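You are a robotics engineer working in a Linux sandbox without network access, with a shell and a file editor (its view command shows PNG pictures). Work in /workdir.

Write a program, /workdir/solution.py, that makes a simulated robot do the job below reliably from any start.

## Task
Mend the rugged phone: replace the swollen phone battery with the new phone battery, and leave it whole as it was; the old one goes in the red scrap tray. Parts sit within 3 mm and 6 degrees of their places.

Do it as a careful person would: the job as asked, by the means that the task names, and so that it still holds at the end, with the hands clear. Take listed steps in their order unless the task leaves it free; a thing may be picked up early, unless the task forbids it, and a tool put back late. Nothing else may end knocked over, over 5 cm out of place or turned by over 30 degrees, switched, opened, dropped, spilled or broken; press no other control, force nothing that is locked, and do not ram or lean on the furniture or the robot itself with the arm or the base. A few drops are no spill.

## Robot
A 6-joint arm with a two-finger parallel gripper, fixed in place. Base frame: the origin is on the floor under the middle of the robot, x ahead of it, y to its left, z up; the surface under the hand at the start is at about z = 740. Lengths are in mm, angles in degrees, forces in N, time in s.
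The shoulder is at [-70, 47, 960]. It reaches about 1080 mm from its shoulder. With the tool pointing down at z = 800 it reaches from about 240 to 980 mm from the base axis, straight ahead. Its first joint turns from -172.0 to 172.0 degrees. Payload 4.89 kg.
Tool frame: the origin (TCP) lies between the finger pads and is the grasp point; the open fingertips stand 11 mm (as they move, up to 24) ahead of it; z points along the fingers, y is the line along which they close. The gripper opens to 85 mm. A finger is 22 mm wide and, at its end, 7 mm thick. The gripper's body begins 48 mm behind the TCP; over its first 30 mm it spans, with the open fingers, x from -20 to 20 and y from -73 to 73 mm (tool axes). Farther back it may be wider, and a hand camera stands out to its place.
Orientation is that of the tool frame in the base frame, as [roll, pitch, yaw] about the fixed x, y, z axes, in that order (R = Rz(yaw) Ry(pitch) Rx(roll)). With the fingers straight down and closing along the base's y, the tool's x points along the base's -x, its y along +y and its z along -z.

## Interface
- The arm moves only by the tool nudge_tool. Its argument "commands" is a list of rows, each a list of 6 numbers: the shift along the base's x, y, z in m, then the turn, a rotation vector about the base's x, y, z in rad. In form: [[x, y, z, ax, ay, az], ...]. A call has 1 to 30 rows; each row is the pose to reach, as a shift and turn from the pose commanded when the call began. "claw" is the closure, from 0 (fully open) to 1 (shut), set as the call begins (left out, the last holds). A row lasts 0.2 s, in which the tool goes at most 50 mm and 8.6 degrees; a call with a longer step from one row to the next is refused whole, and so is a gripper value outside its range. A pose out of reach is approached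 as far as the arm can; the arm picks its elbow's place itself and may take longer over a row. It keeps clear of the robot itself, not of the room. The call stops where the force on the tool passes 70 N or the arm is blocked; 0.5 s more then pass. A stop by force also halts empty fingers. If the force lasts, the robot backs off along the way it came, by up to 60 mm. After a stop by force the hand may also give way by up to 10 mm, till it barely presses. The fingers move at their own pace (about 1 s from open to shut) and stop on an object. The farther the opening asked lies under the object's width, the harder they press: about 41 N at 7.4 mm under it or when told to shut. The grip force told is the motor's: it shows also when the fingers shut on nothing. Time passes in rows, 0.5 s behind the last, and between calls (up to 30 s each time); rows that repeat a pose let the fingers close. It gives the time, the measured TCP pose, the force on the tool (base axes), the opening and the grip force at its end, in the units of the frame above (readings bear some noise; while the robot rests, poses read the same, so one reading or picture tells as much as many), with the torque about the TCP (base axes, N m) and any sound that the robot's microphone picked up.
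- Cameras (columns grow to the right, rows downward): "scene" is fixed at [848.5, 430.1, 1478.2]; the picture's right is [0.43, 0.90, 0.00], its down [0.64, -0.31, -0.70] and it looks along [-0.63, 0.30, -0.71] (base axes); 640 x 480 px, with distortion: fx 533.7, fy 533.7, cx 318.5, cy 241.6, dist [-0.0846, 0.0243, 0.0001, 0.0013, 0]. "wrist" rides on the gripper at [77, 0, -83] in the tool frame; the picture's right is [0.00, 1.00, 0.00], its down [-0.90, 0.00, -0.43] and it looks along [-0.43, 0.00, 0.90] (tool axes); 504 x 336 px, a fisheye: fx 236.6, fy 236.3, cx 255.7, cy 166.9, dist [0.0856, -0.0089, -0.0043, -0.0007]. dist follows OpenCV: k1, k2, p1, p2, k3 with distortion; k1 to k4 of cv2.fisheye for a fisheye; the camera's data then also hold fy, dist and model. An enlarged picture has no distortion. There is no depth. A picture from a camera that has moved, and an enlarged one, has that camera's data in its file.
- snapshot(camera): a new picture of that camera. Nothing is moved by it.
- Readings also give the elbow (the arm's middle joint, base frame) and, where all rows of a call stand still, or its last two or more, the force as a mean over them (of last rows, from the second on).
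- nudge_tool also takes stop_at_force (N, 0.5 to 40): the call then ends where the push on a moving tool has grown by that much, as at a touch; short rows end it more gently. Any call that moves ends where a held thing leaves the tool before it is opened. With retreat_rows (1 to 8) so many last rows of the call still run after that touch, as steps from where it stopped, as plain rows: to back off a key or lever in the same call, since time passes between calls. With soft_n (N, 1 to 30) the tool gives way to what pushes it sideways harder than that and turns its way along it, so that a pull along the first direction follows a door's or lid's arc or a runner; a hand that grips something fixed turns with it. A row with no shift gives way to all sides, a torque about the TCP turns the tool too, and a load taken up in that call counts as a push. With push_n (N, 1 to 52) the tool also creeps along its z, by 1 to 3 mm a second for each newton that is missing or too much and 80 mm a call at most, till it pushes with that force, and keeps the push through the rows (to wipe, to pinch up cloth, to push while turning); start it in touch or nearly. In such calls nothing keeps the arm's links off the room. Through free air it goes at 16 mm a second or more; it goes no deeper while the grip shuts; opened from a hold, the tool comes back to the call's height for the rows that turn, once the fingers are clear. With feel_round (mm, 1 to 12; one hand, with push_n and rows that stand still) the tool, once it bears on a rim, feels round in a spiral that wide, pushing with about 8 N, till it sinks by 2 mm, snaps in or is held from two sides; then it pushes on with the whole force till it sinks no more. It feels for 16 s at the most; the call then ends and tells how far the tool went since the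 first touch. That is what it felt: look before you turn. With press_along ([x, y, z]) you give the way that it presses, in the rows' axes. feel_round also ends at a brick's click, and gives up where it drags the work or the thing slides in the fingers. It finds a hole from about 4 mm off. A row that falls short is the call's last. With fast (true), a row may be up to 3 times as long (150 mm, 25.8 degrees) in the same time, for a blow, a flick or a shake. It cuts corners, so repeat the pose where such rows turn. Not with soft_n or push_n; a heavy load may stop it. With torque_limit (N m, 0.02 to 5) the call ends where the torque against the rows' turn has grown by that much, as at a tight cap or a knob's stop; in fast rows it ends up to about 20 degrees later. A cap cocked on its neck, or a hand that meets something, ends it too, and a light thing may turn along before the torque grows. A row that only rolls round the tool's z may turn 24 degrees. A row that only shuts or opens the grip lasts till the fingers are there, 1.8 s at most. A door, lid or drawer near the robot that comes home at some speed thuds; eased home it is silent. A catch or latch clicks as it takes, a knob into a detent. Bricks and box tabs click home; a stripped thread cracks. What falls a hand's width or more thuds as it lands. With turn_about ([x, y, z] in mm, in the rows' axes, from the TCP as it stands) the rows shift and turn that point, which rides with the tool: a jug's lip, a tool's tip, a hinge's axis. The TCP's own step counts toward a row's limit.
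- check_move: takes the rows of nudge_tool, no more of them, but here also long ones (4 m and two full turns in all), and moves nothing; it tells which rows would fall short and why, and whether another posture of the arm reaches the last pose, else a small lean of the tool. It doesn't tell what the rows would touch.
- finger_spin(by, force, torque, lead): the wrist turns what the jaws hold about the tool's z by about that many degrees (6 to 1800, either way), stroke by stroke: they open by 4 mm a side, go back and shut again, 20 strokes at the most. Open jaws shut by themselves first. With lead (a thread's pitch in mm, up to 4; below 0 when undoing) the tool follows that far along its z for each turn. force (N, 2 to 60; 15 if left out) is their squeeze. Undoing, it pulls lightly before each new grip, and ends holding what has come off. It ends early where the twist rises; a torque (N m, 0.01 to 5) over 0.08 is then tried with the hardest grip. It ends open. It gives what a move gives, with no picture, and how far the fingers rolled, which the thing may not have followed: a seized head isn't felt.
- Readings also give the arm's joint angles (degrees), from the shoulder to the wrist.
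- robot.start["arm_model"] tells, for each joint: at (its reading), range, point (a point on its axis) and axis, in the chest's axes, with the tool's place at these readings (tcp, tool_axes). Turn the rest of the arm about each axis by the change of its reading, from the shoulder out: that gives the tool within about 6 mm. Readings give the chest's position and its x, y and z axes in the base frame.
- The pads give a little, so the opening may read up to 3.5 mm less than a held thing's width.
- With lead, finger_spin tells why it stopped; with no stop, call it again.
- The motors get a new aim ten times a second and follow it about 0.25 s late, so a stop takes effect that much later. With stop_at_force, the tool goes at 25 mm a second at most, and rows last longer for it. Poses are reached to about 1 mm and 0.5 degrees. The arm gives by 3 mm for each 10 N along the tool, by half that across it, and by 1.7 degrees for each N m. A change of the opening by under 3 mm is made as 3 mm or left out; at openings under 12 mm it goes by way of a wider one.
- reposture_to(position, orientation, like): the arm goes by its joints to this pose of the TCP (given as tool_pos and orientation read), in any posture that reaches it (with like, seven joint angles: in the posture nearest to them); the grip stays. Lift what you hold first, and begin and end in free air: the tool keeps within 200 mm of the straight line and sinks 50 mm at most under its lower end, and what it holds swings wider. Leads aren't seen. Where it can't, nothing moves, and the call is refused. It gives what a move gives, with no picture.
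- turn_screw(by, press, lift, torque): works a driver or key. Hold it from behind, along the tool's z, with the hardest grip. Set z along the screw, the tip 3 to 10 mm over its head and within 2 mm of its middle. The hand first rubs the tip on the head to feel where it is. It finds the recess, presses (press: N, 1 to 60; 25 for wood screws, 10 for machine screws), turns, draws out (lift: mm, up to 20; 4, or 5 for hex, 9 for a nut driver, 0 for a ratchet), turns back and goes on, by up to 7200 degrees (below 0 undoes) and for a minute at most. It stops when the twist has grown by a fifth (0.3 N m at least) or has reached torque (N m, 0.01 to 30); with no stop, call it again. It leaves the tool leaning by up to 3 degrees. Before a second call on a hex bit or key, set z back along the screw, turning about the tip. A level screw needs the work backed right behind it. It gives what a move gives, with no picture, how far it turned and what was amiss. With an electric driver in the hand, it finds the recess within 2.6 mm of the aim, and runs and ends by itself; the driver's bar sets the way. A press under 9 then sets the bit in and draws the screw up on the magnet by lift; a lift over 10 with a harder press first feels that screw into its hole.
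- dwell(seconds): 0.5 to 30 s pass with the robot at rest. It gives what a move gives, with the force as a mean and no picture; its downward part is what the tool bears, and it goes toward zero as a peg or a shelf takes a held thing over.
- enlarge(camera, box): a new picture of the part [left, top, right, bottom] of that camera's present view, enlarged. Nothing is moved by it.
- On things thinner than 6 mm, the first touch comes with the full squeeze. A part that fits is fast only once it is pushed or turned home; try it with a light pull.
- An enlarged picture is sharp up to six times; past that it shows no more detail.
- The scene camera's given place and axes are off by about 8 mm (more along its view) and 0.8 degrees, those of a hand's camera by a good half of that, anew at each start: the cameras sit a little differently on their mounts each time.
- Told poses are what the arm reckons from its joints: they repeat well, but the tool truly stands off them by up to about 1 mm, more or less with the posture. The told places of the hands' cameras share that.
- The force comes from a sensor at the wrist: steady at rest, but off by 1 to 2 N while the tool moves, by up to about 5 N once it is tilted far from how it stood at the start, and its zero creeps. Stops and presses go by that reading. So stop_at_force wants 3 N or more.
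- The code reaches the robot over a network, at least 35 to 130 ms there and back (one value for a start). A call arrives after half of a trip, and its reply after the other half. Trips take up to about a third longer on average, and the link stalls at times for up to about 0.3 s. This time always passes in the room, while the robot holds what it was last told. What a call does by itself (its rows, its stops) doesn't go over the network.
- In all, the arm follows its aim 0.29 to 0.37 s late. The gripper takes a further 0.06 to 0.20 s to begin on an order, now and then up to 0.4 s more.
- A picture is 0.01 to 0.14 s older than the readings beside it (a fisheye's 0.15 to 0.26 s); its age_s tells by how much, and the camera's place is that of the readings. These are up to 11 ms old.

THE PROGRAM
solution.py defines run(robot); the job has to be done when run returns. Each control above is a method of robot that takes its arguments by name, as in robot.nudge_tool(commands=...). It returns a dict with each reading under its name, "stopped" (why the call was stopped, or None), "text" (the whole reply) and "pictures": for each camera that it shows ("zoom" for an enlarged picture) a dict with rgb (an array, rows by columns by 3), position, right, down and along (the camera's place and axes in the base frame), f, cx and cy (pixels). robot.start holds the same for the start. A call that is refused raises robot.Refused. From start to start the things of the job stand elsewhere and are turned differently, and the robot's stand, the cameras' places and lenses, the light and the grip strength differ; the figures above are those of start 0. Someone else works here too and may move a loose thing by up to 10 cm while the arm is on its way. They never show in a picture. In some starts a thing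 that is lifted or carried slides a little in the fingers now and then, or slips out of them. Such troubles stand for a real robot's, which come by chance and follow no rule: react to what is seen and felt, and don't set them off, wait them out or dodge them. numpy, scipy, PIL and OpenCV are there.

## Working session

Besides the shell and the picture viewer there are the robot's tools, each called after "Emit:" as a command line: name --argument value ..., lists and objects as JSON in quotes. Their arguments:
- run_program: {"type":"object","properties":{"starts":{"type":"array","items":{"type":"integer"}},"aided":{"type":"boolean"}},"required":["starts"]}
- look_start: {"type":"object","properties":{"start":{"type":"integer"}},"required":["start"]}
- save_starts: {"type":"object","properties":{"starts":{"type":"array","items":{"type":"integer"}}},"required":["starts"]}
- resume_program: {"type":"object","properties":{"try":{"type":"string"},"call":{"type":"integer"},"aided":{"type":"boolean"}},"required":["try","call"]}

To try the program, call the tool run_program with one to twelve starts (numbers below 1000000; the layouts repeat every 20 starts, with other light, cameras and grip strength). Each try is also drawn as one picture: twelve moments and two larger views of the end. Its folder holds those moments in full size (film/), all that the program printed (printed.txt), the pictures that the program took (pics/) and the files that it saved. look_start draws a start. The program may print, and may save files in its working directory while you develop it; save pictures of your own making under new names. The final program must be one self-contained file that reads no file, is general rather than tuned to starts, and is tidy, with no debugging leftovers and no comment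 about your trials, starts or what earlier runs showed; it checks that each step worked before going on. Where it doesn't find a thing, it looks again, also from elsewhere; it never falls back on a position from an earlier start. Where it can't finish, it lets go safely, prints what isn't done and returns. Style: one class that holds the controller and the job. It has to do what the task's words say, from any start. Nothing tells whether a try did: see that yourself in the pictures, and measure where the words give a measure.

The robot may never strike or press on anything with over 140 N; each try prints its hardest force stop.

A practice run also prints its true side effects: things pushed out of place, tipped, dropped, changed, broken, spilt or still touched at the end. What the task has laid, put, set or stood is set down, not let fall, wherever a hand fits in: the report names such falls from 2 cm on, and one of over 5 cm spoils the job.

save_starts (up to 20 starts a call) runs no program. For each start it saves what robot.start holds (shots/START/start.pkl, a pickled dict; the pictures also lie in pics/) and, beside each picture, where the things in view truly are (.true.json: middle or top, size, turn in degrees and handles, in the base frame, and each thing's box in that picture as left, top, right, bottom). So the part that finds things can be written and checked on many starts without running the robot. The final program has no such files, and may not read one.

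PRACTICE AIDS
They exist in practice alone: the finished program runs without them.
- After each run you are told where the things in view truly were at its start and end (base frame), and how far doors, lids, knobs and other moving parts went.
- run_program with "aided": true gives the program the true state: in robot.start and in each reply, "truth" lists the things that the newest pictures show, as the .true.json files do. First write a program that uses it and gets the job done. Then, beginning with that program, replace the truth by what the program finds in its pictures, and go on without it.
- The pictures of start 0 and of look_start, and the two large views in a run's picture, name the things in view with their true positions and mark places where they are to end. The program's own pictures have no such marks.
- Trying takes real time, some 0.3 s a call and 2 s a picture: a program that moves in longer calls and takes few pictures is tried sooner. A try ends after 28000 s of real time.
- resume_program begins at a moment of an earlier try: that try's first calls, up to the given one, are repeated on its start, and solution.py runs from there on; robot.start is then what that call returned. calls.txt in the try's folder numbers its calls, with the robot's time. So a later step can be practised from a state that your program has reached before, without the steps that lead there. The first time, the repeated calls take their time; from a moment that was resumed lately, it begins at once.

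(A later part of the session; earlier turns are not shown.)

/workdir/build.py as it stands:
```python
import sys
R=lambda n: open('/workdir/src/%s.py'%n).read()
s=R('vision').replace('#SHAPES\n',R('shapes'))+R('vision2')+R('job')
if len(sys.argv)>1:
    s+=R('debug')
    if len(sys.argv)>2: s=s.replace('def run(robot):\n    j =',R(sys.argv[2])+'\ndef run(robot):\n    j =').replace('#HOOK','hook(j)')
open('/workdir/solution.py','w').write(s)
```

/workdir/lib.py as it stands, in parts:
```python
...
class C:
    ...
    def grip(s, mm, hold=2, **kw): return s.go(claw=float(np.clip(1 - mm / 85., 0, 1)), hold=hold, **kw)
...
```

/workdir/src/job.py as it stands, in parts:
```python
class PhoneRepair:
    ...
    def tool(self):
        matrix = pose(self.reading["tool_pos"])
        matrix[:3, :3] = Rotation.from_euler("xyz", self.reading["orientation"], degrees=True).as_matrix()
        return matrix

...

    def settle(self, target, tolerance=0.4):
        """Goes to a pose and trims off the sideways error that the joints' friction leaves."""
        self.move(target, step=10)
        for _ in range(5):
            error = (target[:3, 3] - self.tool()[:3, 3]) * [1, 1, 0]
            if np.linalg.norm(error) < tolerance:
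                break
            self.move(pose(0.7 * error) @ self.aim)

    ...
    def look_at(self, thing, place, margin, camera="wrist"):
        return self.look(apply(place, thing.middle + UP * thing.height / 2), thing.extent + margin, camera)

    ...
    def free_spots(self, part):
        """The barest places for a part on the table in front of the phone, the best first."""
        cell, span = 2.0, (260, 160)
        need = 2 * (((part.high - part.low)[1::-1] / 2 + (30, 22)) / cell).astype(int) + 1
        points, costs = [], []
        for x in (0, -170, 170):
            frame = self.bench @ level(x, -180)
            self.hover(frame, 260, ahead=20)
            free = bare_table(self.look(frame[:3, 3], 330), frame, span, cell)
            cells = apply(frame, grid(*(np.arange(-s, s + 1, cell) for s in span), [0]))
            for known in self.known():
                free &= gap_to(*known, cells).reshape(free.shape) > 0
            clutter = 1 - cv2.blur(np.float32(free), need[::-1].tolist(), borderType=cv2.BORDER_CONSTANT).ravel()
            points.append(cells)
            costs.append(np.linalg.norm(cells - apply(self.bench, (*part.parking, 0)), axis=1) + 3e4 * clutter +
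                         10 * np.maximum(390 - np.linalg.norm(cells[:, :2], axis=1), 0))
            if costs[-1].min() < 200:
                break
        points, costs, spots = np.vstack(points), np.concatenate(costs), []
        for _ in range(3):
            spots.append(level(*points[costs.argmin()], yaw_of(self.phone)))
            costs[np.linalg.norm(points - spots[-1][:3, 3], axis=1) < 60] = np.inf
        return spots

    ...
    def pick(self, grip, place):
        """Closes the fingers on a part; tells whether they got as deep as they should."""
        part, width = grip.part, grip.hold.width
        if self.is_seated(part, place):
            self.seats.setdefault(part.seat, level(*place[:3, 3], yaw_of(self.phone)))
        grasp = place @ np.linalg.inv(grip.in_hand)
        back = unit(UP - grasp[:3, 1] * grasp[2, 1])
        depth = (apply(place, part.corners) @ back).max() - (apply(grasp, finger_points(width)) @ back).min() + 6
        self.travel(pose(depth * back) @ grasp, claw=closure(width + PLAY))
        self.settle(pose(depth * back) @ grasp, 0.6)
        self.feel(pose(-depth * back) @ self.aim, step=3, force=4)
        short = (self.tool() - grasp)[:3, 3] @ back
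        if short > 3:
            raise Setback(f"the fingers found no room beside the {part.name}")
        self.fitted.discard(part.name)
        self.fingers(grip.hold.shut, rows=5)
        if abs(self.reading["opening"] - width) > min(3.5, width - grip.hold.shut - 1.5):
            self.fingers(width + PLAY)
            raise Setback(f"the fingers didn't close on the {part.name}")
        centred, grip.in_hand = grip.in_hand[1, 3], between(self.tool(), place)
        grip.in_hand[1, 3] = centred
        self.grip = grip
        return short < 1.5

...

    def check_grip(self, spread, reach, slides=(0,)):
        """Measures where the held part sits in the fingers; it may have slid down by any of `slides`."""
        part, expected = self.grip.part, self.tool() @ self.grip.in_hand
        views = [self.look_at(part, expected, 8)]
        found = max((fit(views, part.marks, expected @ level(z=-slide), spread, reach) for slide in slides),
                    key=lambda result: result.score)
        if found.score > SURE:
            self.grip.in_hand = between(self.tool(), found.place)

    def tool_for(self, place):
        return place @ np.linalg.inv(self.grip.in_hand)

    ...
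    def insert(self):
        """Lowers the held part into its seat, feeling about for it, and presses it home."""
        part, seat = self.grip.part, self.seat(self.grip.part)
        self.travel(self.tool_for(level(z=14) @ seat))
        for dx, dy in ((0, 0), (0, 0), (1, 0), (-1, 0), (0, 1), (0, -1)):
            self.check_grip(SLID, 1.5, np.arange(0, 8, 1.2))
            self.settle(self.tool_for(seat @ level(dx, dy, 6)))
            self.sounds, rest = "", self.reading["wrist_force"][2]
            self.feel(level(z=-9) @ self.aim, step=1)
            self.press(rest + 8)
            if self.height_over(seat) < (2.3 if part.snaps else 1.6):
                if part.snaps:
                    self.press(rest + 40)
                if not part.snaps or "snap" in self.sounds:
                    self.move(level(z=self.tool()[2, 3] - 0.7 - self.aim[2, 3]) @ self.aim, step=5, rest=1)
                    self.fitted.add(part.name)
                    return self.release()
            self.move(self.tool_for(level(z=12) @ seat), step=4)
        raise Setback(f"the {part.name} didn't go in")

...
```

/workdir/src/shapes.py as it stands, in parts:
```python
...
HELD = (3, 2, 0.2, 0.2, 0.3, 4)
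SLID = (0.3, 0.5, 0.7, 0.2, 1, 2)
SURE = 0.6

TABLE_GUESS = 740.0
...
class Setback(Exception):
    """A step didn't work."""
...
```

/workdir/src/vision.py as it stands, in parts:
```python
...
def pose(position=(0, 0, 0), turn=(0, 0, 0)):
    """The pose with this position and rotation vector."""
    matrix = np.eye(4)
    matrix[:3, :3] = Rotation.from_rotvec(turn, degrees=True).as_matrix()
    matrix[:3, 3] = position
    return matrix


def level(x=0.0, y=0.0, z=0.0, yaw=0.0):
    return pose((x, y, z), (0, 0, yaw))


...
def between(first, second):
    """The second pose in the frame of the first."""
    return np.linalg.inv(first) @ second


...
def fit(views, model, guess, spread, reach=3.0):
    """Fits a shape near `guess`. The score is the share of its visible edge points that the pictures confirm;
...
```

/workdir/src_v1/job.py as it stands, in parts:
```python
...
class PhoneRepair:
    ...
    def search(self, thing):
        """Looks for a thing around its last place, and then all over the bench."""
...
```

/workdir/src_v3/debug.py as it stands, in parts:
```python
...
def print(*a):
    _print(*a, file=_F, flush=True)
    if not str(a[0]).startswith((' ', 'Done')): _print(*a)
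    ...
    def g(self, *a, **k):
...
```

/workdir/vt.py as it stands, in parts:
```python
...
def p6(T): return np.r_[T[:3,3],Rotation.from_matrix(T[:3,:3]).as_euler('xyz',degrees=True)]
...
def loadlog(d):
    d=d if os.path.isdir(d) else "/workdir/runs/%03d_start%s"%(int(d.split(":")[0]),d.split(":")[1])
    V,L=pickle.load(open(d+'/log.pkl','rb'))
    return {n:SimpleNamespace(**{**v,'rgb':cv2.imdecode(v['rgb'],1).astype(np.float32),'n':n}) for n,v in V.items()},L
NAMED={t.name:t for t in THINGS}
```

View /workdir/v/m.png

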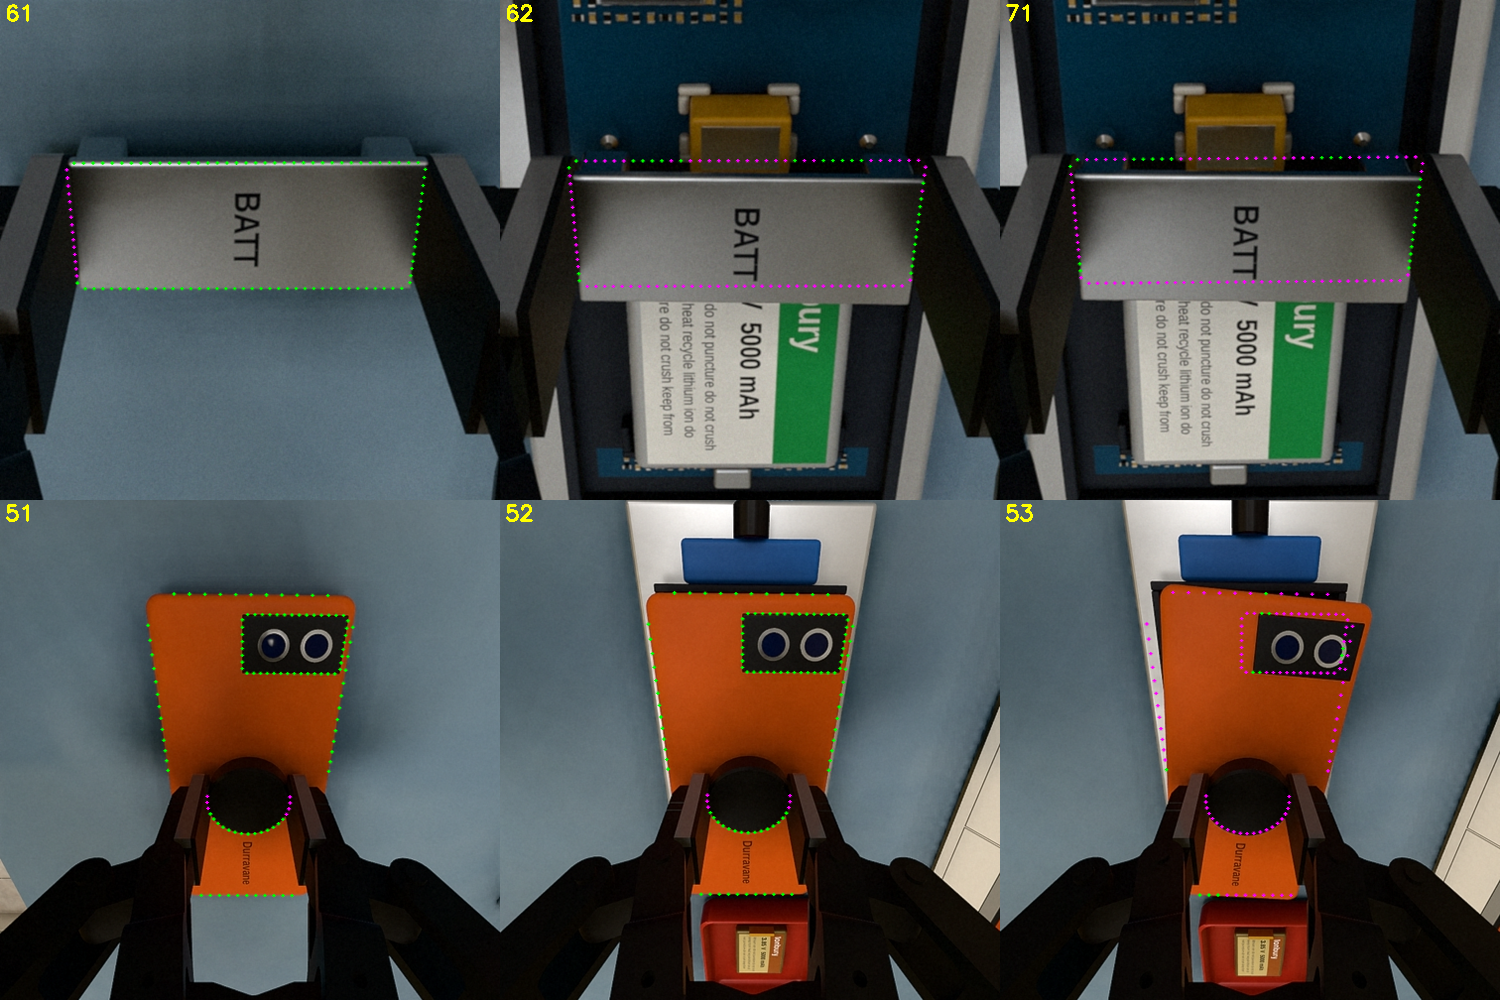

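```bash
cd /workdir; cat vt.py | head -50; cat > t16.py <<'E'
from vt import *
import glob,collections
R=collections.defaultdict(list)
for d in sorted(glob.glob('runs/01[89]_start*')+glob.glob('runs/02[01]_start*')):
    key='%d:%s'%(int(d[5:8]),d.split('start')[1]); V,L=loadlog(key); seen=set()
    for e in L:
        if tuple(e['spread'])==(0.3,0.5,0.7,0.2,1,2) and e['ns'][0] not in seen:
            n=e['ns'][0]; seen.add(n); v=V[n]; v.camera=e['cameras'][0]; th=NAMED[e['name']]; g=e['guess']
            S=(0.3,0.5,0.7,0.2,1,2)
            Z=[fit([v],th.marks,g@level(z=-s),S,1.5) for s in np.arange(0,8,1.2)]
            X=[fit([v],th.marks,g@level(x=s),(0.7,0.5,0.3,0.2,1,2),1.5) for s in np.arange(-6,6.1,1.2)]
            z=max(Z,key=lambda r:r.score); x=max(X,key=lambda r:r.score); b=max((z,x),key=lambda r:r.score)
            f=fit([v],th.marks,b.place,(5,0.5,5,0.2,1,2),1.5)
            o=lambda r:'%.2f %s'%(r.score,p6(between(g,r.place))[[0,1,2,4,5]].round(1))
            if Z[0].score<0.75 or abs(between(g,b.place)[:3,3]).max()>0.8: print(key,n,th.name[:9],'s0 %.2f'%Z[0].score,'| z',o(z),'| x',o(x),'| free',o(f))
            else: R[th.name].append(np.r_[Z[0].score,p6(between(g,f.place)),p6(between(g,b.place))])
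for k,A in R.items():
    A=np.array(A); print(k,len(A),'min score %.2f'%A[:,0].min(),'\n  free mean',A[:,1:7].mean(0).round(2),'sd',A[:,1:7].std(0).round(2),'\n  best mean',A[:,7:].mean(0).round(2),'sd',A[:,7:].std(0).round(2))
E
python3 t16.py
```

```text
import json, glob, sys, time, pickle, os
R_=lambda n: open('/workdir/src/%s.py'%n).read(); exec(R_('vision').replace('#SHAPES',R_('shapes'))+R_('vision2')+(R_('job') if os.environ.get('JOB') else ''))
cv2.setNumThreads(1)
np.set_printoptions(suppress=True,precision=2,linewidth=200)
def p6(T): return np.r_[T[:3,3],Rotation.from_matrix(T[:3,:3]).as_euler('xyz',degrees=True)]
def draw(v,r,W=400,crop=None):
    im=v.rgb[:,:,::-1].astype(np.uint8); o=np.zeros(2); k=W/im.shape[1]
    if crop is not None:
        c=project(v,crop[0]); h=crop[1]/pixel_size(v,crop[0]); o=c-h; k=W/(2*h)
    im=cv2.warpAffine(im,np.array([[k,0,-o[0]*k],[0,k,-o[1]*k]]),(W,W),flags=cv2.INTER_CUBIC)
    for s in (r.sightings if r is not None else []):
        if s.view is not v: continue
        for u,w,e in zip(project(v,apply(r.place,s.points)),s.weight,misses([s],r.place)):
            cv2.circle(im,tuple(np.round((u-o)*k*16).astype(int)),18,(0,255,0) if w>.5 and abs(e)<max(.22,1.25*s.size) else (255,0,255),-1,cv2.LINE_AA,4)
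    return im
def sheet(ims,n,out='/workdir/v/m.png'):
    H=max(i.shape[0] for i in ims); ims=[np.pad(i,((0,H-i.shape[0]),(0,0),(0,0))) for i in ims]
    while len(ims)%n: ims.append(ims[0]*0)
    cv2.imwrite(out,np.vstack([np.hstack(ims[i:i+n]) for i in range(0,len(ims),n)]))
def loadlog(d):
    d=d if os.path.isdir(d) else "/workdir/runs/%03d_start%s"%(int(d.split(":")[0]),d.split(":")[1])
    V,L=pickle.load(open(d+'/log.pkl','rb'))
    return {n:SimpleNamespace(**{**v,'rgb':cv2.imdecode(v['rgb'],1).astype(np.float32),'n':n}) for n,v in V.items()},L
NAMED={t.name:t for t in THINGS}
19:0 190 new batte s0 0.23 | z 1.00 [ 0.1 -0.  -4.7  0.1 -0. ] | x 0.69 [-1.7 -0.3  0.1 -0.   0.1] | free 1.00 [ 0.2  0.  -4.9 -0.   0. ]
19:0 215 battery c s0 1.00 | z 1.00 [-0.2  0.  -1.  -0.2  0. ] | x 1.00 [-1.1  0.   0.1  0.4  0.1] | free 1.00 [-0.   0.  -1.3 -0.3  0. ]
20:10 63 new batte s0 0.39 | z 1.00 [ 0.2 -0.1 -2.2 -0.1 -0.2] | x 0.83 [ 2.8 -0.3 -0.1  0.2 -0.1] | free 1.00 [ 0.1 -0.  -2.5 -0.1 -0.2]
21:106 62 connector s0 0.14 | z 0.25 [ 0.   0.2 -1.2  0.  -0. ] | x 0.79 [ 2.4 -0.2  0.2  0.1 -0.7] | free 0.76 [ 2.3 -0.3  0.3 -0.  -0.8]
21:106 63 connector s0 0.19 | z 0.20 [-0.  -0.1 -4.8 -0.   0. ] | x 0.80 [ 2.6 -0.1  0.  -0.2 -0.7] | free 0.79 [ 2.6 -0.2  0.  -0.2 -0.8]
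21:106 64 connector s0 0.21 | z 0.22 [-0.   0.4 -2.2 -0.1  0.5] | x 0.79 [ 2.6 -0.1  0.  -0.2 -0.8] | free 0.79 [ 2.6 -0.2  0.1 -0.2 -0.9]
21:106 65 connector s0 0.17 | z 0.20 [ 0.   0.2 -1.1  0.1 -0. ] | x 0.79 [ 2.6 -0.1  0.  -0.2 -0.8] | free 0.80 [ 2.6 -0.2  0.  -0.2 -0.8]
21:106 66 connector s0 0.23 | z 0.23 [-0.  -0.  -0.2 -0.2 -0.1] | x 0.79 [ 2.6 -0.1  0.  -0.2 -0.8] | free 0.79 [ 2.6 -0.1 -0.  -0.3 -0.8]
21:106 67 connector s0 0.22 | z 0.23 [ 0.   0.2 -3.6  0.2 -0.7] | x 0.79 [ 2.6 -0.2  0.  -0.2 -0.7] | free 0.80 [ 2.6 -0.2  0.1 -0.3 -0.8]
21:106 71 connector s0 0.14 | z 0.25 [ 0.1  0.3 -2.1  0.3  0.3] | x 0.69 [ 2.4 -0.   0.  -0.7 -0.7] | free 0.73 [ 2.8 -0.2 -0.3 -1.1 -0.8]
21:106 72 connector s0 0.21 | z 0.24 [-0.   0.4 -2.4 -0.1  0.5] | x 0.73 [ 2.4 -0.2  0.  -0.7 -0.8] | free 0.76 [ 2.5 -0.3 -0.  -0.9 -0.8]
21:106 73 connector s0 0.17 | z 0.23 [-0.   0.4 -2.5 -0.1  0.4] | x 0.71 [ 2.4 -0.2  0.  -0.7 -0.8] | free 0.77 [ 2.7 -0.3 -0.1 -1.  -0.8]
21:106 74 connector s0 0.19 | z 0.23 [-0.   0.4 -2.5 -0.1  0.5] | x 0.73 [ 2.4  0.   0.  -0.6 -0.8] | free 0.70 [ 2.3 -0.   0.3 -0.7 -0.8]
21:106 75 connector s0 0.22 | z 0.25 [-0.   0.4 -2.5 -0.1  0.3] | x 0.70 [ 2.4 -0.   0.  -0.7 -0.7] | free 0.72 [ 2.6 -0.2 -0.1 -1.  -0.7]
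21:106 76 connector s0 0.20 | z 0.27 [-0.   0.4 -2.5 -0.1  0.4] | x 0.73 [ 2.4 -0.1  0.  -0.7 -0.8] | free 0.78 [ 2.8 -0.3 -0.3 -1.1 -0.8]
21:107 53 back cove s0 0.17 | z 0.17 [ 0.1  0.   0.2  0.1 -0. ] | x 0.35 [ 1.3  0.   0.  -0.1 -0.5] | free 0.45 [ 0.9  0.1  0.6 -0.1 -1.8]
21:107 54 back cove s0 0.12 | z 0.12 [ 0.1  0.   0.2  0.1 -0.1] | x 0.32 [ 1.4  0.   0.  -0.  -0.3] | free 0.38 [ 1.   0.   0.8 -0.1 -1.3]
21:107 55 back cove s0 0.12 | z 0.12 [ 0.1  0.   0.1  0.1 -0.3] | x 0.32 [ 2.3  0.   0.  -0.2 -0.2] | free 0.34 [ 1.5  0.   0.7 -0.2 -0.5]
21:107 56 back cove s0 0.10 | z 0.10 [ 0.   0.   0.1  0.1 -0.6] | x 0.32 [ 2.4  0.   0.  -0.1 -0.1] | free 0.34 [ 1.5  0.   1.1 -0.1 -0.5]
21:107 57 back cove s0 0.10 | z 0.10 [ 0.   0.   0.   0.2 -0.6] | x 0.29 [ 2.5  0.   0.  -0.1  0. ] | free 0.34 [ 1.6  0.   1.2 -0.1 -0.4]
new battery 28 min score 0.92 
  free mean [-0.09  0.01 -0.15 -0.02 -0.11  0.02] sd [0.27 0.07 0.48 0.01 0.26 0.08] 
  best mean [-0.03  0.   -0.06 -0.01 -0.05  0.01] sd [0.08 0.03 0.07 0.   0.12 0.05]
battery connector 26 min score 0.96 
  free mean [ 0.15 -0.   -0.16 -0.   -0.42 -0.01] sd [0.14 0.03 0.2  0.   0.11 0.05] 
  best mean [ 0.04 -0.   -0.05 -0.   -0.28 -0.01] sd [0.09 0.03 0.11 0.   0.1  0.05]
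connector shield 27 min score 0.77 
  free mean [ 0.39  0.07 -0.35  0.01 -0.45  0.13] sd [0.21 0.12 0.24 0.   0.13 0.1 ] 
  best mean [ 0.21  0.03 -0.19  0.   -0.16  0.15] sd [0.12 0.08 0.11 0.   0.19 0.1 ]
back cover 28 min score 0.94 
  free mean [ 0.06  0.01 -0.39  0.   -0.07 -0.02] sd [0.06 0.03 0.22 0.   0.07 0.05] 
  best mean [ 0.09  0.02 -0.1  -0.   -0.09  0.02] sd [0.12 0.03 0.03 0.   0.1  0.05]
```

```bash
cd /workdir; cat > st2.py <<'E'
import sys,glob,re,numpy as np
A=[]
for r in sys.argv[1:]:
  for d in sorted(glob.glob('/workdir/runs/%03d_start*'%int(r))):
    try: L=open(d+'/log.txt').read().splitlines()
    except: continue
    for i,l in enumerate(L):
        if l.startswith('  > insert'):
            j=next((k for k in range(i,min(i+30,len(L))) if 'GRIP' in L[k] or 'Trying' in L[k]),None)
            if j is None or 'Trying' in L[j]: continue
            M=[]
            for k in L[j+1:]:
                if not k.startswith('    #'): break
                M.append(k)
            h=next((k for k in L[j:j+20] if 'HEIGHT' in k),None)
            n=next((q for q,k in enumerate(M) if 'changed by' in k),None)
            if h is None or n is None: continue
            e0=eval(re.search(r'err (\[.*?\])',M[0]).group(1)); v=eval(h[h.index('['):])
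            A.append((np.hypot(*e0[:2]),n-1,np.hypot(*v[:2]),v[0],v[1]))
A=np.array(A); print(len(A))
for lo,hi in ((0,.2),(.2,.35),(.35,.45),(.45,.6),(.6,.8),(.8,3)):
    B=A[(A[:,0]>=lo)&(A[:,0]<hi)]
    if len(B): print(lo,hi,len(B),'trims %.1f'%B[:,1].mean(),'final rms %.2f max %.2f'%(np.sqrt((B[:,2]**2).mean()),B[:,2].max()),'mean',B[:,3:].mean(0).round(2))
E
python3 st2.py 12 13 14 16 17 18 19 20 21
```

```text
180
0 0.2 9 trims 0.0 final rms 0.29 max 0.44 mean [0.03 0.19]
0.2 0.35 46 trims 0.1 final rms 0.40 max 0.71 mean [0.13 0.2 ]
0.35 0.45 43 trims 2.8 final rms 0.48 max 1.04 mean [0.16 0.15]
0.45 0.6 34 trims 3.2 final rms 0.40 max 0.81 mean [0.11 0.16]
0.6 0.8 28 trims 3.3 final rms 0.39 max 0.67 mean [0.05 0.15]
0.8 3 20 trims 2.9 final rms 0.41 max 0.84 mean [0.06 0.17]
```

```bash
cd /workdir; python3 - <<'E'
def sub(f,a,b):
    s=open(f).read(); assert s.count(a)==1,(f,a,s.count(a)); open(f,'w').write(s.replace(a,b))
S='src/shapes.py'; J='src/job.py'
s=open(J).read(); a=s.index('    def check_grip'); b=s.index('    def tool_for')
s=s[:a]+'''    def check_grip(self, spread, reach, slides=((0, 0, 0),)):
        """Measures where the held part sits in the fingers after any of `slides`; tells whether it was made out."""
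        part, expected = self.grip.part, self.tool() @ self.grip.in_hand
        views = [self.look_at(part, expected, 10)]
        found = max((fit(views, part.marks, expected @ pose(slide), spread, reach) for slide in slides),
                    key=lambda result: result.score)
        if len(slides) > 1 and np.linalg.norm((found.place - expected)[:3, 3]) > 0.8:
            found = fit(views, part.marks, found.place, SLID, reach)
        if found.score > SURE:
            self.grip.in_hand = between(self.tool(), found.place)
        return found.score > SURE

'''+s[b:]
open(J,'w').write(s)
sub(J,'''        for dx, dy in ((0, 0), (0, 0), (1, 0), (-1, 0), (0, 1), (0, -1)):
            self.check_grip(SLID, 1.5, np.arange(0, 8, 1.2))
''','''        for tries, (dx, dy) in enumerate(((0, 0), (0, 0), (0.8, 0), (-0.8, 0), (0, 0.8), (0, -0.8))):
            if not self.check_grip(CARRIED, 1.5, SLIDES) and tries:
                raise Setback(f"the {part.name} has shifted in the fingers")
''')
sub(J,'''    def settle(self, target, tolerance=0.4):''','''    def settle(self, target):''')
sub(J,'''        for _ in range(5):
            error = (target''','''        for _ in range(3):
            error = (target''')
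sub(J,'''if np.linalg.norm(error) < tolerance:''','''if np.linalg.norm(error) < 0.5:''')
sub(J,'''self.settle(pose(depth * back) @ grasp, 0.6)''','''self.settle(pose(depth * back) @ grasp)''')
sub(S,'''SLID = (0.3, 0.5, 0.7, 0.2, 1, 2)
SURE = 0.6
''','''CARRIED = (0.5, 0.5, 0.5, 0.2, 1, 2)
SLID = (5, 0.5, 5, 0.2, 1, 2)
SURE = 0.6              # the score from which a fit is trusted
SLIDES = [(0, 0, -z) for z in np.arange(0, 8, 1.2)] + [(x, 0, 0) for x in np.arange(-6.6, 7, 1.2)]
''')
E
cat > t17.py <<'E'
import os; os.environ['JOB']='1'
from vt import *
import glob,collections
R=collections.defaultdict(list)
j=object.__new__(PhoneRepair); j.tool=lambda:np.eye(4)
for d in sorted(glob.glob('runs/01[89]_start*')+glob.glob('runs/02[01]_start*')):
    key='%d:%s'%(int(d[5:8]),d.split('start')[1]); V,L=loadlog(key); seen=set()
    for e in L:
        if tuple(e['spread'])==(0.3,0.5,0.7,0.2,1,2) and e['ns'][0] not in seen:
            n=e['ns'][0]; seen.add(n); v=V[n]; v.camera=e['cameras'][0]; th=NAMED[e['name']]; g=e['guess']
            j.grip=SimpleNamespace(part=th,in_hand=g); j.look_at=lambda *a:v; t=time.time()
            ok=j.check_grip(CARRIED,1.5,SLIDES); o=p6(between(g,j.grip.in_hand))
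            if not ok or abs(o[:3]).max()>0.7: print(key,n,th.name[:9],ok,o,'%.1fs'%(time.time()-t))
            else: R[th.name].append(o)
for k,A in R.items():
    A=np.array(A); print(k,len(A),A.mean(0).round(2),'sd',A.std(0).round(2))
E
python3 t17.py
```

```text
19:0 190 new batte True [ 0.25  0.01 -4.95 -0.01 -0.05  0.01] 0.7s
19:4 141 connector True [ 0.85  0.27 -0.9  -0.   -0.59  0.12] 0.6s
19:5 77 connector True [ 0.67  0.19 -0.71 -0.   -0.63  0.04] 0.4s
19:6 72 connector True [ 0.73  0.2  -0.69  0.   -0.67  0.04] 0.4s
20:10 63 new batte True [ 0.3  -0.08 -2.2  -0.   -0.26 -0.24] 0.3s
20:3 64 new batte True [-0.96  0.24 -1.15 -0.03  0.48  0.31] 0.9s
20:8 64 battery c True [ 0.63  0.   -0.81 -0.   -0.33 -0.01] 0.8s
21:102 49 connector True [ 0.68  0.26 -0.79  0.   -0.54  0.12] 0.5s
21:106 62 connector True [ 2.3  -0.27  0.34  0.03 -0.02 -0.81] 1.1s
21:106 63 connector True [ 2.78 -0.12 -0.15  0.03 -0.38 -0.78] 0.7s
21:106 64 connector True [ 2.77 -0.09 -0.14  0.03 -0.36 -0.86] 0.6s
21:106 65 connector True [ 2.8  -0.09 -0.18  0.03 -0.38 -0.82] 0.5s
21:106 66 connector True [ 2.22 -0.28  0.44  0.03  0.03 -0.82] 0.6s
21:106 67 connector True [ 2.88 -0.12 -0.21  0.03 -0.51 -0.79] 1.0s
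21:106 71 connector True [ 2.88 -0.26 -0.35  0.03 -1.15 -0.75] 0.5s
21:106 72 connector True [ 2.68 -0.27 -0.15  0.03 -1.04 -0.83] 0.5s
21:106 73 connector True [ 2.74 -0.33 -0.22  0.04 -1.09 -0.83] 0.5s
21:106 74 connector True [ 1.92 -0.06  0.64  0.02 -0.5  -0.85] 0.5s
21:106 75 connector True [ 2.84 -0.27 -0.29  0.03 -1.19 -0.72] 0.5s
21:106 76 connector True [ 2.81 -0.3  -0.27  0.03 -1.17 -0.79] 0.5s
21:107 53 back cove True [ 0.01  0.12  1.42  0.    0.13 -4.42] 0.5s
21:107 54 back cove False [ 0.  0.  0.  0.  0. -0.] 0.5s
21:107 55 back cove False [ 0.  0.  0. -0.  0. -0.] 0.5s
21:107 56 back cove False [ 0.  0.  0. -0.  0. -0.] 0.5s
21:107 57 back cove False [ 0. -0.  0. -0.  0. -0.] 0.5s
new battery 27 [-0.03  0.   -0.05 -0.01 -0.03  0.01] sd [0.08 0.03 0.1  0.   0.13 0.05]
battery connector 26 [ 0.05  0.   -0.11 -0.   -0.29 -0.01] sd [0.19 0.03 0.19 0.   0.16 0.05]
connector shield 23 [ 0.48  0.09 -0.44  0.   -0.54  0.14] sd [0.13 0.11 0.15 0.01 0.12 0.11]
back cover 28 [ 0.08  0.02 -0.2  -0.   -0.07  0.01] sd [0.12 0.03 0.11 0.   0.11 0.04]
```

```bash
cd /workdir; python3 - <<'E'
def sub(f,a,b):
    s=open(f).read(); assert s.count(a)==1,(f,a,s.count(a)); open(f,'w').write(s.replace(a,b))
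S='src/shapes.py'; J='src/job.py'
s=open(J).read(); a=s.index('    def check_grip'); b=s.index('    def tool_for')
s=s[:a]+'''    def check_grip(self, spread, reach):
        """Measures where the held part sits in the fingers, also if it has slid; tells whether it was made out."""
        part, expected = self.grip.part, self.tool() @ self.grip.in_hand
        views = [self.look_at(part, expected, 10)]
        found = fit(views, part.marks, expected, spread, reach)
        slid = max((fit(views, part.marks, expected @ pose(slide), CARRIED, 1.5) for slide in SLIDES),
                   key=lambda result: result.score)
        if slid.score > found.score + 0.1:
            found = fit(views, part.marks, slid.place, SLID, 1.5)
        if found.score > SURE:
            self.grip.in_hand = between(self.tool(), found.place)
        return found.score > SURE

'''+s[b:]
open(J,'w').write(s)
sub(J,'self.check_grip(CARRIED, 1.5, SLIDES)','self.check_grip(CARRIED, 1.5)')
sub(S,'CARRIED = (0.5, 0.5, 0.5, 0.2, 1, 2)','CARRIED = (0.3, 0.5, 0.5, 0.2, 1, 2)')
sub(S,'''SLIDES = [(0, 0, -z) for z in np.arange(0, 8, 1.2)] + [(x, 0, 0) for x in np.arange(-6.6, 7, 1.2)]''','''SLIDES = [(0, 0, -z) for z in np.arange(1, 8, 1.2)] + [(x, 0, 0) for x in np.arange(-6.5, 7)]''')
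sub('t17.py','(CARRIED,1.5,SLIDES)','(CARRIED,1.5)')
E
python3 t17.py
```

```text
19:0 190 new batte True [ 0.22  0.01 -4.92 -0.01 -0.01  0.  ] 0.6s
19:0 215 battery c True [-0.34  0.05 -0.8  -0.   -0.17  0.  ] 0.6s
20:10 63 new batte True [-0.16  0.   -2.81 -0.    0.22 -0.17] 0.6s
21:106 62 connector True [ 1.99 -0.36  0.65  0.03  0.25 -0.81] 0.6s
21:106 63 connector True [ 2.57 -0.19  0.05  0.03 -0.22 -0.77] 0.6s
21:106 64 connector True [ 2.52 -0.18  0.12  0.03 -0.18 -0.86] 0.6s
21:106 65 connector True [ 2.56 -0.17  0.08  0.03 -0.21 -0.83] 0.6s
21:106 66 connector True [ 2.61 -0.14  0.02  0.03 -0.24 -0.81] 0.7s
21:106 67 connector True [ 2.56 -0.24  0.14  0.03 -0.29 -0.78] 0.6s
21:106 71 connector True [ 2.86 -0.2  -0.35  0.03 -1.11 -0.77] 0.5s
21:106 72 connector True [ 2.56 -0.3  -0.03  0.03 -0.93 -0.82] 0.6s
21:106 73 connector True [ 2.66 -0.33 -0.14  0.03 -1.   -0.83] 0.9s
21:106 74 connector True [ 2.73 -0.15 -0.23  0.03 -1.02 -0.85] 0.7s
21:106 75 connector True [ 1.77 -0.2   0.85  0.02 -0.42 -0.73] 0.8s
21:106 76 connector True [ 2.12 -0.37  0.44  0.03 -0.58 -0.8 ] 0.5s
21:107 53 back cove False [ 0.  0.  0.  0.  0. -0.] 0.6s
21:107 54 back cove False [ 0.  0.  0.  0.  0. -0.] 0.6s
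21:107 55 back cove False [ 0.  0.  0. -0.  0. -0.] 0.6s
21:107 56 back cove False [ 0.  0.  0. -0.  0. -0.] 0.8s
21:107 57 back cove False [ 0. -0.  0. -0.  0. -0.] 0.5s
new battery 28 [-0.01 -0.   -0.03 -0.01 -0.06  0.  ] sd [0.03 0.03 0.03 0.   0.13 0.05]
battery connector 26 [ 0.   -0.    0.01 -0.   -0.25 -0.01] sd [0.01 0.03 0.04 0.   0.11 0.05]
connector shield 27 [ 0.06 -0.02  0.    0.01 -0.2   0.13] sd [0.1  0.08 0.08 0.   0.11 0.09]
back cover 28 [-0.01 -0.   -0.17  0.   -0.   -0.01] sd [0.02 0.02 0.09 0.   0.05 0.03]
```

```bash
cd /workdir; python3 build.py d
```

```text
(no output)
```

Emit:
run_program --starts '[106,107,112,113,114,115,116,117,118,119,126,127]' --aided true

```text
start 106: the program ran to its end; ended at 358 s after 254 calls; force stops 0; side effects: none; picture: runs/022_start106/film.png
truly, at the start (base frame, mm): new phone battery middle [416.0, 485.0, 744.0], turned -16.0 degrees; phone back cover middle [605.0, 308.0, 776.0], turned -45.0 degrees; red scrap tray top [774.0, 159.0, 744.0], turned -45.0 degrees
truly, at the end (base frame, mm): phone back cover middle [605.0, 308.0, 776.0], turned -45.0 degrees; swollen phone battery middle [774.0, 159.0, 748.0], turned -45.0 degrees; red scrap tray top [774.0, 159.0, 744.0], turned -45.0 degrees; scrap tray middle [774.0, 159.0, 751.0], turned -45.0 degrees; speed controller middle [887.0, -11.0, 744.0], turned -45.0 degrees; flight controller middle [951.0, 53.0, 744.0], turned -45.0 degrees; drone camera middle [1002.0, 104.0, 752.0], turned -45.0 degrees; motor arm middle [1008.0, -60.0, 757.0], turned 133.0 degrees; motor arm middle [967.0, -102.0, 757.0], turned 137.0 degrees; motor arm middle [1054.0, -15.0, 757.0], turned 136.0 degrees; motor arm middle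 [1097.0, 28.0, 757.0], turned 134.0 degrees; leaflet middle [839.0, 517.0, 873.0], turned -42.0 degrees

start 107: the program ran to its end; ended at 355 s after 248 calls; force stops 0; side effects: none; picture: runs/022_start107/film.png
truly, at the start (base frame, mm): new phone battery middle [591.0, 89.0, 744.0], turned -72.0 degrees; phone back cover middle [545.0, -210.0, 776.0], turned -90.0 degrees; red scrap tray top [560.0, -435.0, 744.0], turned -90.0 degrees; scrap tray middle [560.0, -435.0, 751.0], turned -90.0 degrees; leaflet middle [786.0, -220.0, 873.0], turned -88.0 degrees; speed controller middle [520.0, -635.0, 744.0], turned -90.0 degrees; flight controller middle [610.0, -635.0, 744.0], turned -90.0 degrees; drone camera middle [683.0, -635.0, 752.0], turned -90.0 degrees; motor arm middle [512.0, -756.0, 757.0], turned 92.0 degrees
truly, at the end (base frame, mm): phone back cover middle [545.0, -210.0, 776.0], turned -90.0 degrees; swollen phone battery middle [560.0, -435.0, 748.0], turned -90.0 degrees; red scrap tray top [560.0, -435.0, 744.0], turned -90.0 degrees; scrap tray middle [560.0, -435.0, 751.0], turned -90.0 degrees; speed controller middle [520.0, -635.0, 744.0], turned -90.0 degrees; flight controller middle [610.0, -635.0, 744.0], turned -90.0 degrees; drone camera middle [683.0, -635.0, 752.0], turned -90.0 degrees; motor arm middle [570.0, -756.0, 757.0], turned 88.0 degrees; motor arm middle [512.0, -756.0, 757.0], turned 92.0 degrees; leaflet middle [786.0, -220.0, 873.0], turned -88.0 degrees; motor arm middle [635.0, -756.0, 757.0], turned 91.0 degrees; motor arm middle [695.0, -756.0, 757.0], turned 89.0 degrees

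start 112: the program ran to its end; ended at 384 s after 259 calls; force stops 0; side effects: none; picture: runs/022_start112/film.png
truly, at the start (base frame, mm): new phone battery middle [349.0, 718.0, 744.0], turned -20.0 degrees; phone back cover middle [310.0, 595.0, 776.0], turned 0.0 degrees; red scrap tray top [535.0, 610.0, 744.0], turned 0.0 degrees; leaflet middle [309.0, 868.0, 873.0], turned 1.0 degrees
truly, at the end (base frame, mm): phone back cover middle [310.0, 595.0, 776.0], turned 0.0 degrees; swollen phone battery middle [535.0, 610.0, 748.0], turned 0.0 degrees; red scrap tray top [535.0, 610.0, 744.0], turned 0.0 degrees; scrap tray middle [535.0, 610.0, 751.0], turned 0.0 degrees; speed controller middle [735.0, 570.0, 744.0], turned 0.0 degrees; flight controller middle [735.0, 660.0, 744.0], turned 0.0 degrees; drone camera middle [735.0, 732.0, 752.0], turned 0.0 degrees; motor arm middle [856.0, 620.0, 757.0], turned 178.0 degrees; motor arm middle [856.0, 561.0, 757.0], turned -178.0 degrees; motor arm middle [856.0, 684.0, 757.0], turned -179.0 degrees; motor arm middle [856.0, 745.0, 757.0], turned 179.0 degrees; leaflet middle [309.0, 868.0, 873.0], turned 1.0 degrees

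start 113: the program ran to its end; ended at 348 s after 245 calls; force stops 0; side effects: none; picture: runs/022_start113/film.png
truly, at the start (base frame, mm): new phone battery middle [149.0, 565.0, 744.0], turned 28.0 degrees; phone back cover middle [360.0, 595.0, 776.0], turned 0.0 degrees; red scrap tray top [585.0, 610.0, 744.0], turned 0.0 degrees; leaflet middle [290.0, 869.0, 873.0], turned 15.0 degrees; scrap tray middle [585.0, 610.0, 751.0], turned 0.0 degrees
truly, at the end (base frame, mm): phone back cover middle [360.0, 595.0, 776.0], turned 0.0 degrees; swollen phone battery middle [585.0, 610.0, 748.0], turned 0.0 degrees; red scrap tray top [585.0, 610.0, 744.0], turned 0.0 degrees; scrap tray middle [585.0, 610.0, 751.0], turned 0.0 degrees; speed controller middle [785.0, 570.0, 744.0], turned 0.0 degrees; flight controller middle [785.0, 660.0, 744.0], turned 0.0 degrees; drone camera middle [785.0, 732.0, 752.0], turned 0.0 degrees; motor arm middle [906.0, 620.0, 757.0], turned 178.0 degrees; motor arm middle [906.0, 561.0, 757.0], turned -178.0 degrees; motor arm middle [906.0, 684.0, 757.0], turned -179.0 degrees; motor arm middle [906.0, 745.0, 757.0], turned 179.0 degrees; leaflet middle [290.0, 869.0, 873.0], turned 15.0 degrees

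start 114: the program ran to its end; ended at 469 s after 314 calls; force stops 0; side effects: none; picture: runs/022_start114/film.png
truly, at the start (base frame, mm): new phone battery middle [200.0, 369.0, 744.0], turned 27.0 degrees; phone back cover middle [260.0, 545.0, 776.0], turned 0.0 degrees; red scrap tray top [485.0, 560.0, 744.0], turned 0.0 degrees; leaflet middle [320.0, 765.0, 873.0], turned 12.0 degrees; scrap tray middle [485.0, 560.0, 751.0], turned 0.0 degrees
truly, at the end (base frame, mm): phone back cover middle [260.0, 545.0, 776.0], turned 0.0 degrees; swollen phone battery middle [485.0, 560.0, 748.0], turned 0.0 degrees; red scrap tray top [485.0, 560.0, 744.0], turned 0.0 degrees; scrap tray middle [485.0, 560.0, 751.0], turned 0.0 degrees; speed controller middle [685.0, 520.0, 744.0], turned 0.0 degrees; flight controller middle [685.0, 610.0, 744.0], turned 0.0 degrees; drone camera middle [685.0, 682.0, 752.0], turned 0.0 degrees; leaflet middle [320.0, 765.0, 873.0], turned 12.0 degrees; motor arm middle [806.0, 570.0, 757.0], turned 178.0 degrees; motor arm middle [806.0, 511.0, 757.0], turned -178.0 degrees; motor arm middle [806.0, 635.0, 757.0], turned -179.0 degrees; motor arm middle [806.0, 695.0, 757.0], turned 179.0 degrees
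Trying again: the new battery slipped out of the fingers.
Trying again: the fingers didn't close on the battery connector.

start 115: the program ran to its end; ended at 355 s after 251 calls; force stops 0; side effects: none; picture: runs/022_start115/film.png
truly, at the start (base frame, mm): new phone battery middle [73.0, 646.0, 744.0], turned 74.0 degrees; phone back cover middle [310.0, 645.0, 776.0], turned 0.0 degrees; red scrap tray top [535.0, 660.0, 744.0], turned 0.0 degrees
truly, at the end (base frame, mm): phone back cover middle [310.0, 645.0, 776.0], turned 0.0 degrees; swollen phone battery middle [535.0, 660.0, 748.0], turned 0.0 degrees; red scrap tray top [535.0, 660.0, 744.0], turned 0.0 degrees; scrap tray middle [535.0, 660.0, 751.0], turned 0.0 degrees; speed controller middle [735.0, 620.0, 744.0], turned 0.0 degrees; flight controller middle [735.0, 710.0, 744.0], turned 0.0 degrees; drone camera middle [735.0, 782.0, 752.0], turned 0.0 degrees; motor arm middle [856.0, 670.0, 757.0], turned 178.0 degrees; motor arm middle [856.0, 611.0, 757.0], turned -178.0 degrees; motor arm middle [856.0, 734.0, 757.0], turned -179.0 degrees; motor arm middle [856.0, 795.0, 757.0], turned 179.0 degrees; leaflet middle [209.0, 935.0, 873.0], turned 7.0 degrees

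start 116: the program ran to its end; ended at 354 s after 244 calls; force stops 0; side effects: none; picture: runs/022_start116/film.png
truly, at the start (base frame, mm): new phone battery middle [358.0, 658.0, 744.0], turned 12.0 degrees; phone back cover middle [310.0, 545.0, 776.0], turned 0.0 degrees; red scrap tray top [535.0, 560.0, 744.0], turned 0.0 degrees
truly, at the end (base frame, mm): phone back cover middle [310.0, 545.0, 776.0], turned 0.0 degrees; swollen phone battery middle [535.0, 560.0, 748.0], turned 0.0 degrees; red scrap tray top [535.0, 560.0, 744.0], turned 0.0 degrees; scrap tray middle [535.0, 560.0, 751.0], turned 0.0 degrees; speed controller middle [735.0, 520.0, 744.0], turned 0.0 degrees; flight controller middle [735.0, 610.0, 744.0], turned 0.0 degrees; drone camera middle [735.0, 682.0, 752.0], turned 0.0 degrees; leaflet middle [421.0, 837.0, 873.0], turned -5.0 degrees; motor arm middle [856.0, 570.0, 757.0], turned 178.0 degrees; motor arm middle [856.0, 511.0, 757.0], turned -178.0 degrees; motor arm middle [856.0, 634.0, 757.0], turned -179.0 degrees; motor arm middle [856.0, 695.0, 757.0], turned 179.0 degrees

start 117: the program ran to its end; ended at 228 s after 166 calls; force stops 0; side effects: none; picture: runs/022_start117/film.png
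truly, at the start (base frame, mm): new phone battery middle [241.0, 540.0, 744.0], turned 165.0 degrees; phone back cover middle [360.0, 695.0, 776.0], turned 0.0 degrees; red scrap tray top [585.0, 710.0, 744.0], turned 0.0 degrees
truly, at the end (base frame, mm): new phone battery middle [241.0, 540.0, 744.0], turned 165.0 degrees; battery connector middle [392.0, 581.0, 745.0], turned 0.0 degrees; connector shield middle [333.0, 575.0, 746.0], turned 0.0 degrees; phone back cover middle [360.0, 435.0, 753.0], turned 0.0 degrees; swollen phone battery middle [383.0, 695.0, 766.0], turned 0.0 degrees; red scrap tray top [585.0, 710.0, 744.0], turned 0.0 degrees; scrap tray middle [585.0, 710.0, 751.0], turned 0.0 degrees; speed controller middle [785.0, 670.0, 744.0], turned 0.0 degrees; flight controller middle [785.0, 760.0, 744.0], turned 0.0 degrees; leaflet middle [433.0, 944.0, 873.0], turned 17.0 degrees; drone camera middle [785.0, 833.0, 752.0], turned 0.0 degrees; motor arm middle [906.0, 720.0, 757.0], turned 178.0 degrees; motor arm middle [906.0, 662.0, 757.0], turned -178.0 degrees; motor arm middle [906.0, 785.0, 757.0], turned -179.0 degrees; motor arm middle [906.0, 845.0, 757.0], turned 179.0 degrees
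Trying again: a pose was out of reach.
Trying again: a pose was out of reach.
Trying again: a pose was out of reach.
Trying again: a pose was out of reach.
Trying again: a pose was out of reach.
Trying again: a pose was out of reach.
Trying again: a pose was out of reach.
Trying again: a pose was out of reach.
Trying again: a pose was out of reach.
Trying again: a pose was out of reach.
Trying again: a pose was out of reach.
Trying again: a pose was out of reach.
Trying again: a pose was out of reach.
Trying again: a pose was out of reach.
Trying again: a pose was out of reach.
Trying again: a pose was out of reach.
Stopped: a step kept failing. Not done: put the swollen battery in the scrap tray; put in the new battery; plug in the battery connector; fit the connector shield; fit the back cover; see that the swollen battery is still in the tray.

start 118: the program ran to its end; ended at 419 s after 279 calls; force stops 0; side effects: none; picture: runs/022_start118/film.png
truly, at the start (base frame, mm): new phone battery middle [69.0, 646.0, 744.0], turned -52.0 degrees; phone back cover middle [310.0, 645.0, 776.0], turned 0.0 degrees; red scrap tray top [535.0, 660.0, 744.0], turned 0.0 degrees
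truly, at the end (base frame, mm): phone back cover middle [310.0, 645.0, 776.0], turned 0.0 degrees; swollen phone battery middle [535.0, 660.0, 748.0], turned 0.0 degrees; red scrap tray top [535.0, 660.0, 744.0], turned 0.0 degrees; scrap tray middle [535.0, 660.0, 751.0], turned 0.0 degrees; speed controller middle [735.0, 620.0, 744.0], turned 0.0 degrees; flight controller middle [735.0, 710.0, 744.0], turned 0.0 degrees; drone camera middle [735.0, 783.0, 752.0], turned 0.0 degrees; leaflet middle [391.0, 915.0, 873.0], turned -16.0 degrees; motor arm middle [856.0, 670.0, 757.0], turned 178.0 degrees; motor arm middle [856.0, 612.0, 757.0], turned -178.0 degrees; motor arm middle [856.0, 735.0, 757.0], turned -179.0 degrees; motor arm middle [856.0, 795.0, 757.0], turned 179.0 degrees
Trying again: the swollen battery slipped out of the fingers.

start 119: the program ran to its end; ended at 368 s after 245 calls; force stops 0; side effects: none; picture: runs/022_start119/film.png
truly, at the start (base frame, mm): new phone battery middle [217.0, 399.0, 744.0], turned 23.0 degrees; phone back cover middle [310.0, 545.0, 776.0], turned 0.0 degrees; red scrap tray top [535.0, 560.0, 744.0], turned 0.0 degrees; scrap tray middle [535.0, 560.0, 751.0], turned 0.0 degrees; speed controller middle [735.0, 520.0, 744.0], turned 0.0 degrees
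truly, at the end (base frame, mm): phone back cover middle [310.0, 545.0, 776.0], turned 0.0 degrees; swollen phone battery middle [535.0, 559.0, 748.0], turned 0.0 degrees; red scrap tray top [535.0, 560.0, 744.0], turned 0.0 degrees; scrap tray middle [535.0, 560.0, 751.0], turned 0.0 degrees; speed controller middle [735.0, 520.0, 744.0], turned 0.0 degrees; flight controller middle [735.0, 610.0, 744.0], turned 0.0 degrees; drone camera middle [735.0, 682.0, 752.0], turned 0.0 degrees; motor arm middle [856.0, 570.0, 757.0], turned 178.0 degrees; motor arm middle [856.0, 511.0, 757.0], turned -178.0 degrees; motor arm middle [856.0, 634.0, 757.0], turned -179.0 degrees; motor arm middle [856.0, 695.0, 757.0], turned 179.0 degrees; leaflet middle [275.0, 776.0, 873.0], turned -8.0 degrees

start 126: the program ran to its end; ended at 351 s after 246 calls; force stops 0; side effects: none; picture: runs/022_start126/film.png
truly, at the start (base frame, mm): new phone battery middle [416.0, 485.0, 744.0], turned -16.0 degrees; phone back cover middle [605.0, 308.0, 776.0], turned -45.0 degrees; red scrap tray top [774.0, 159.0, 744.0], turned -45.0 degrees; scrap tray middle [774.0, 159.0, 751.0], turned -45.0 degrees; speed controller middle [887.0, -11.0, 744.0], turned -45.0 degrees; flight controller middle [951.0, 53.0, 744.0], turned -45.0 degrees; motor arm middle [967.0, -102.0, 757.0], turned 137.0 degrees; motor arm middle [1008.0, -60.0, 757.0], turned 133.0 degrees
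truly, at the end (base frame, mm): phone back cover middle [605.0, 308.0, 776.0], turned -45.0 degrees; swollen phone battery middle [774.0, 160.0, 748.0], turned -45.0 degrees; red scrap tray top [774.0, 159.0, 744.0], turned -45.0 degrees; scrap tray middle [774.0, 159.0, 751.0], turned -45.0 degrees; speed controller middle [887.0, -11.0, 744.0], turned -45.0 degrees; flight controller middle [951.0, 53.0, 744.0], turned -45.0 degrees; drone camera middle [1002.0, 104.0, 752.0], turned -45.0 degrees; motor arm middle [1008.0, -60.0, 757.0], turned 133.0 degrees; motor arm middle [967.0, -102.0, 757.0], turned 137.0 degrees; motor arm middle [1054.0, -15.0, 757.0], turned 136.0 degrees; motor arm middle [1097.0, 28.0, 757.0], turned 134.0 degrees; leaflet middle [839.0, 517.0, 873.0], turned -42.0 degrees

start 127: the program ran to its end; ended at 360 s after 255 calls; force stops 0; side effects: none; picture: runs/022_start127/film.png
truly, at the start (base frame, mm): new phone battery middle [591.0, 89.0, 744.0], turned -72.0 degrees; phone back cover middle [545.0, -210.0, 776.0], turned -90.0 degrees; red scrap tray top [560.0, -435.0, 744.0], turned -90.0 degrees
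truly, at the end (base frame, mm): phone back cover middle [545.0, -210.0, 776.0], turned -90.0 degrees; swollen phone battery middle [559.0, -435.0, 748.0], turned -90.0 degrees; red scrap tray top [560.0, -435.0, 744.0], turned -90.0 degrees; scrap tray middle [560.0, -435.0, 751.0], turned -90.0 degrees; speed controller middle [520.0, -635.0, 744.0], turned -90.0 degrees; flight controller middle [610.0, -635.0, 744.0], turned -90.0 degrees; drone camera middle [683.0, -635.0, 752.0], turned -90.0 degrees; motor arm middle [570.0, -756.0, 757.0], turned 88.0 degrees; leaflet middle [786.0, -220.0, 873.0], turned -88.0 degrees; motor arm middle [512.0, -756.0, 757.0], turned 92.0 degrees; motor arm middle [635.0, -756.0, 757.0], turned 91.0 degrees; motor arm middle [695.0, -756.0, 757.0], turned 89.0 degrees
```

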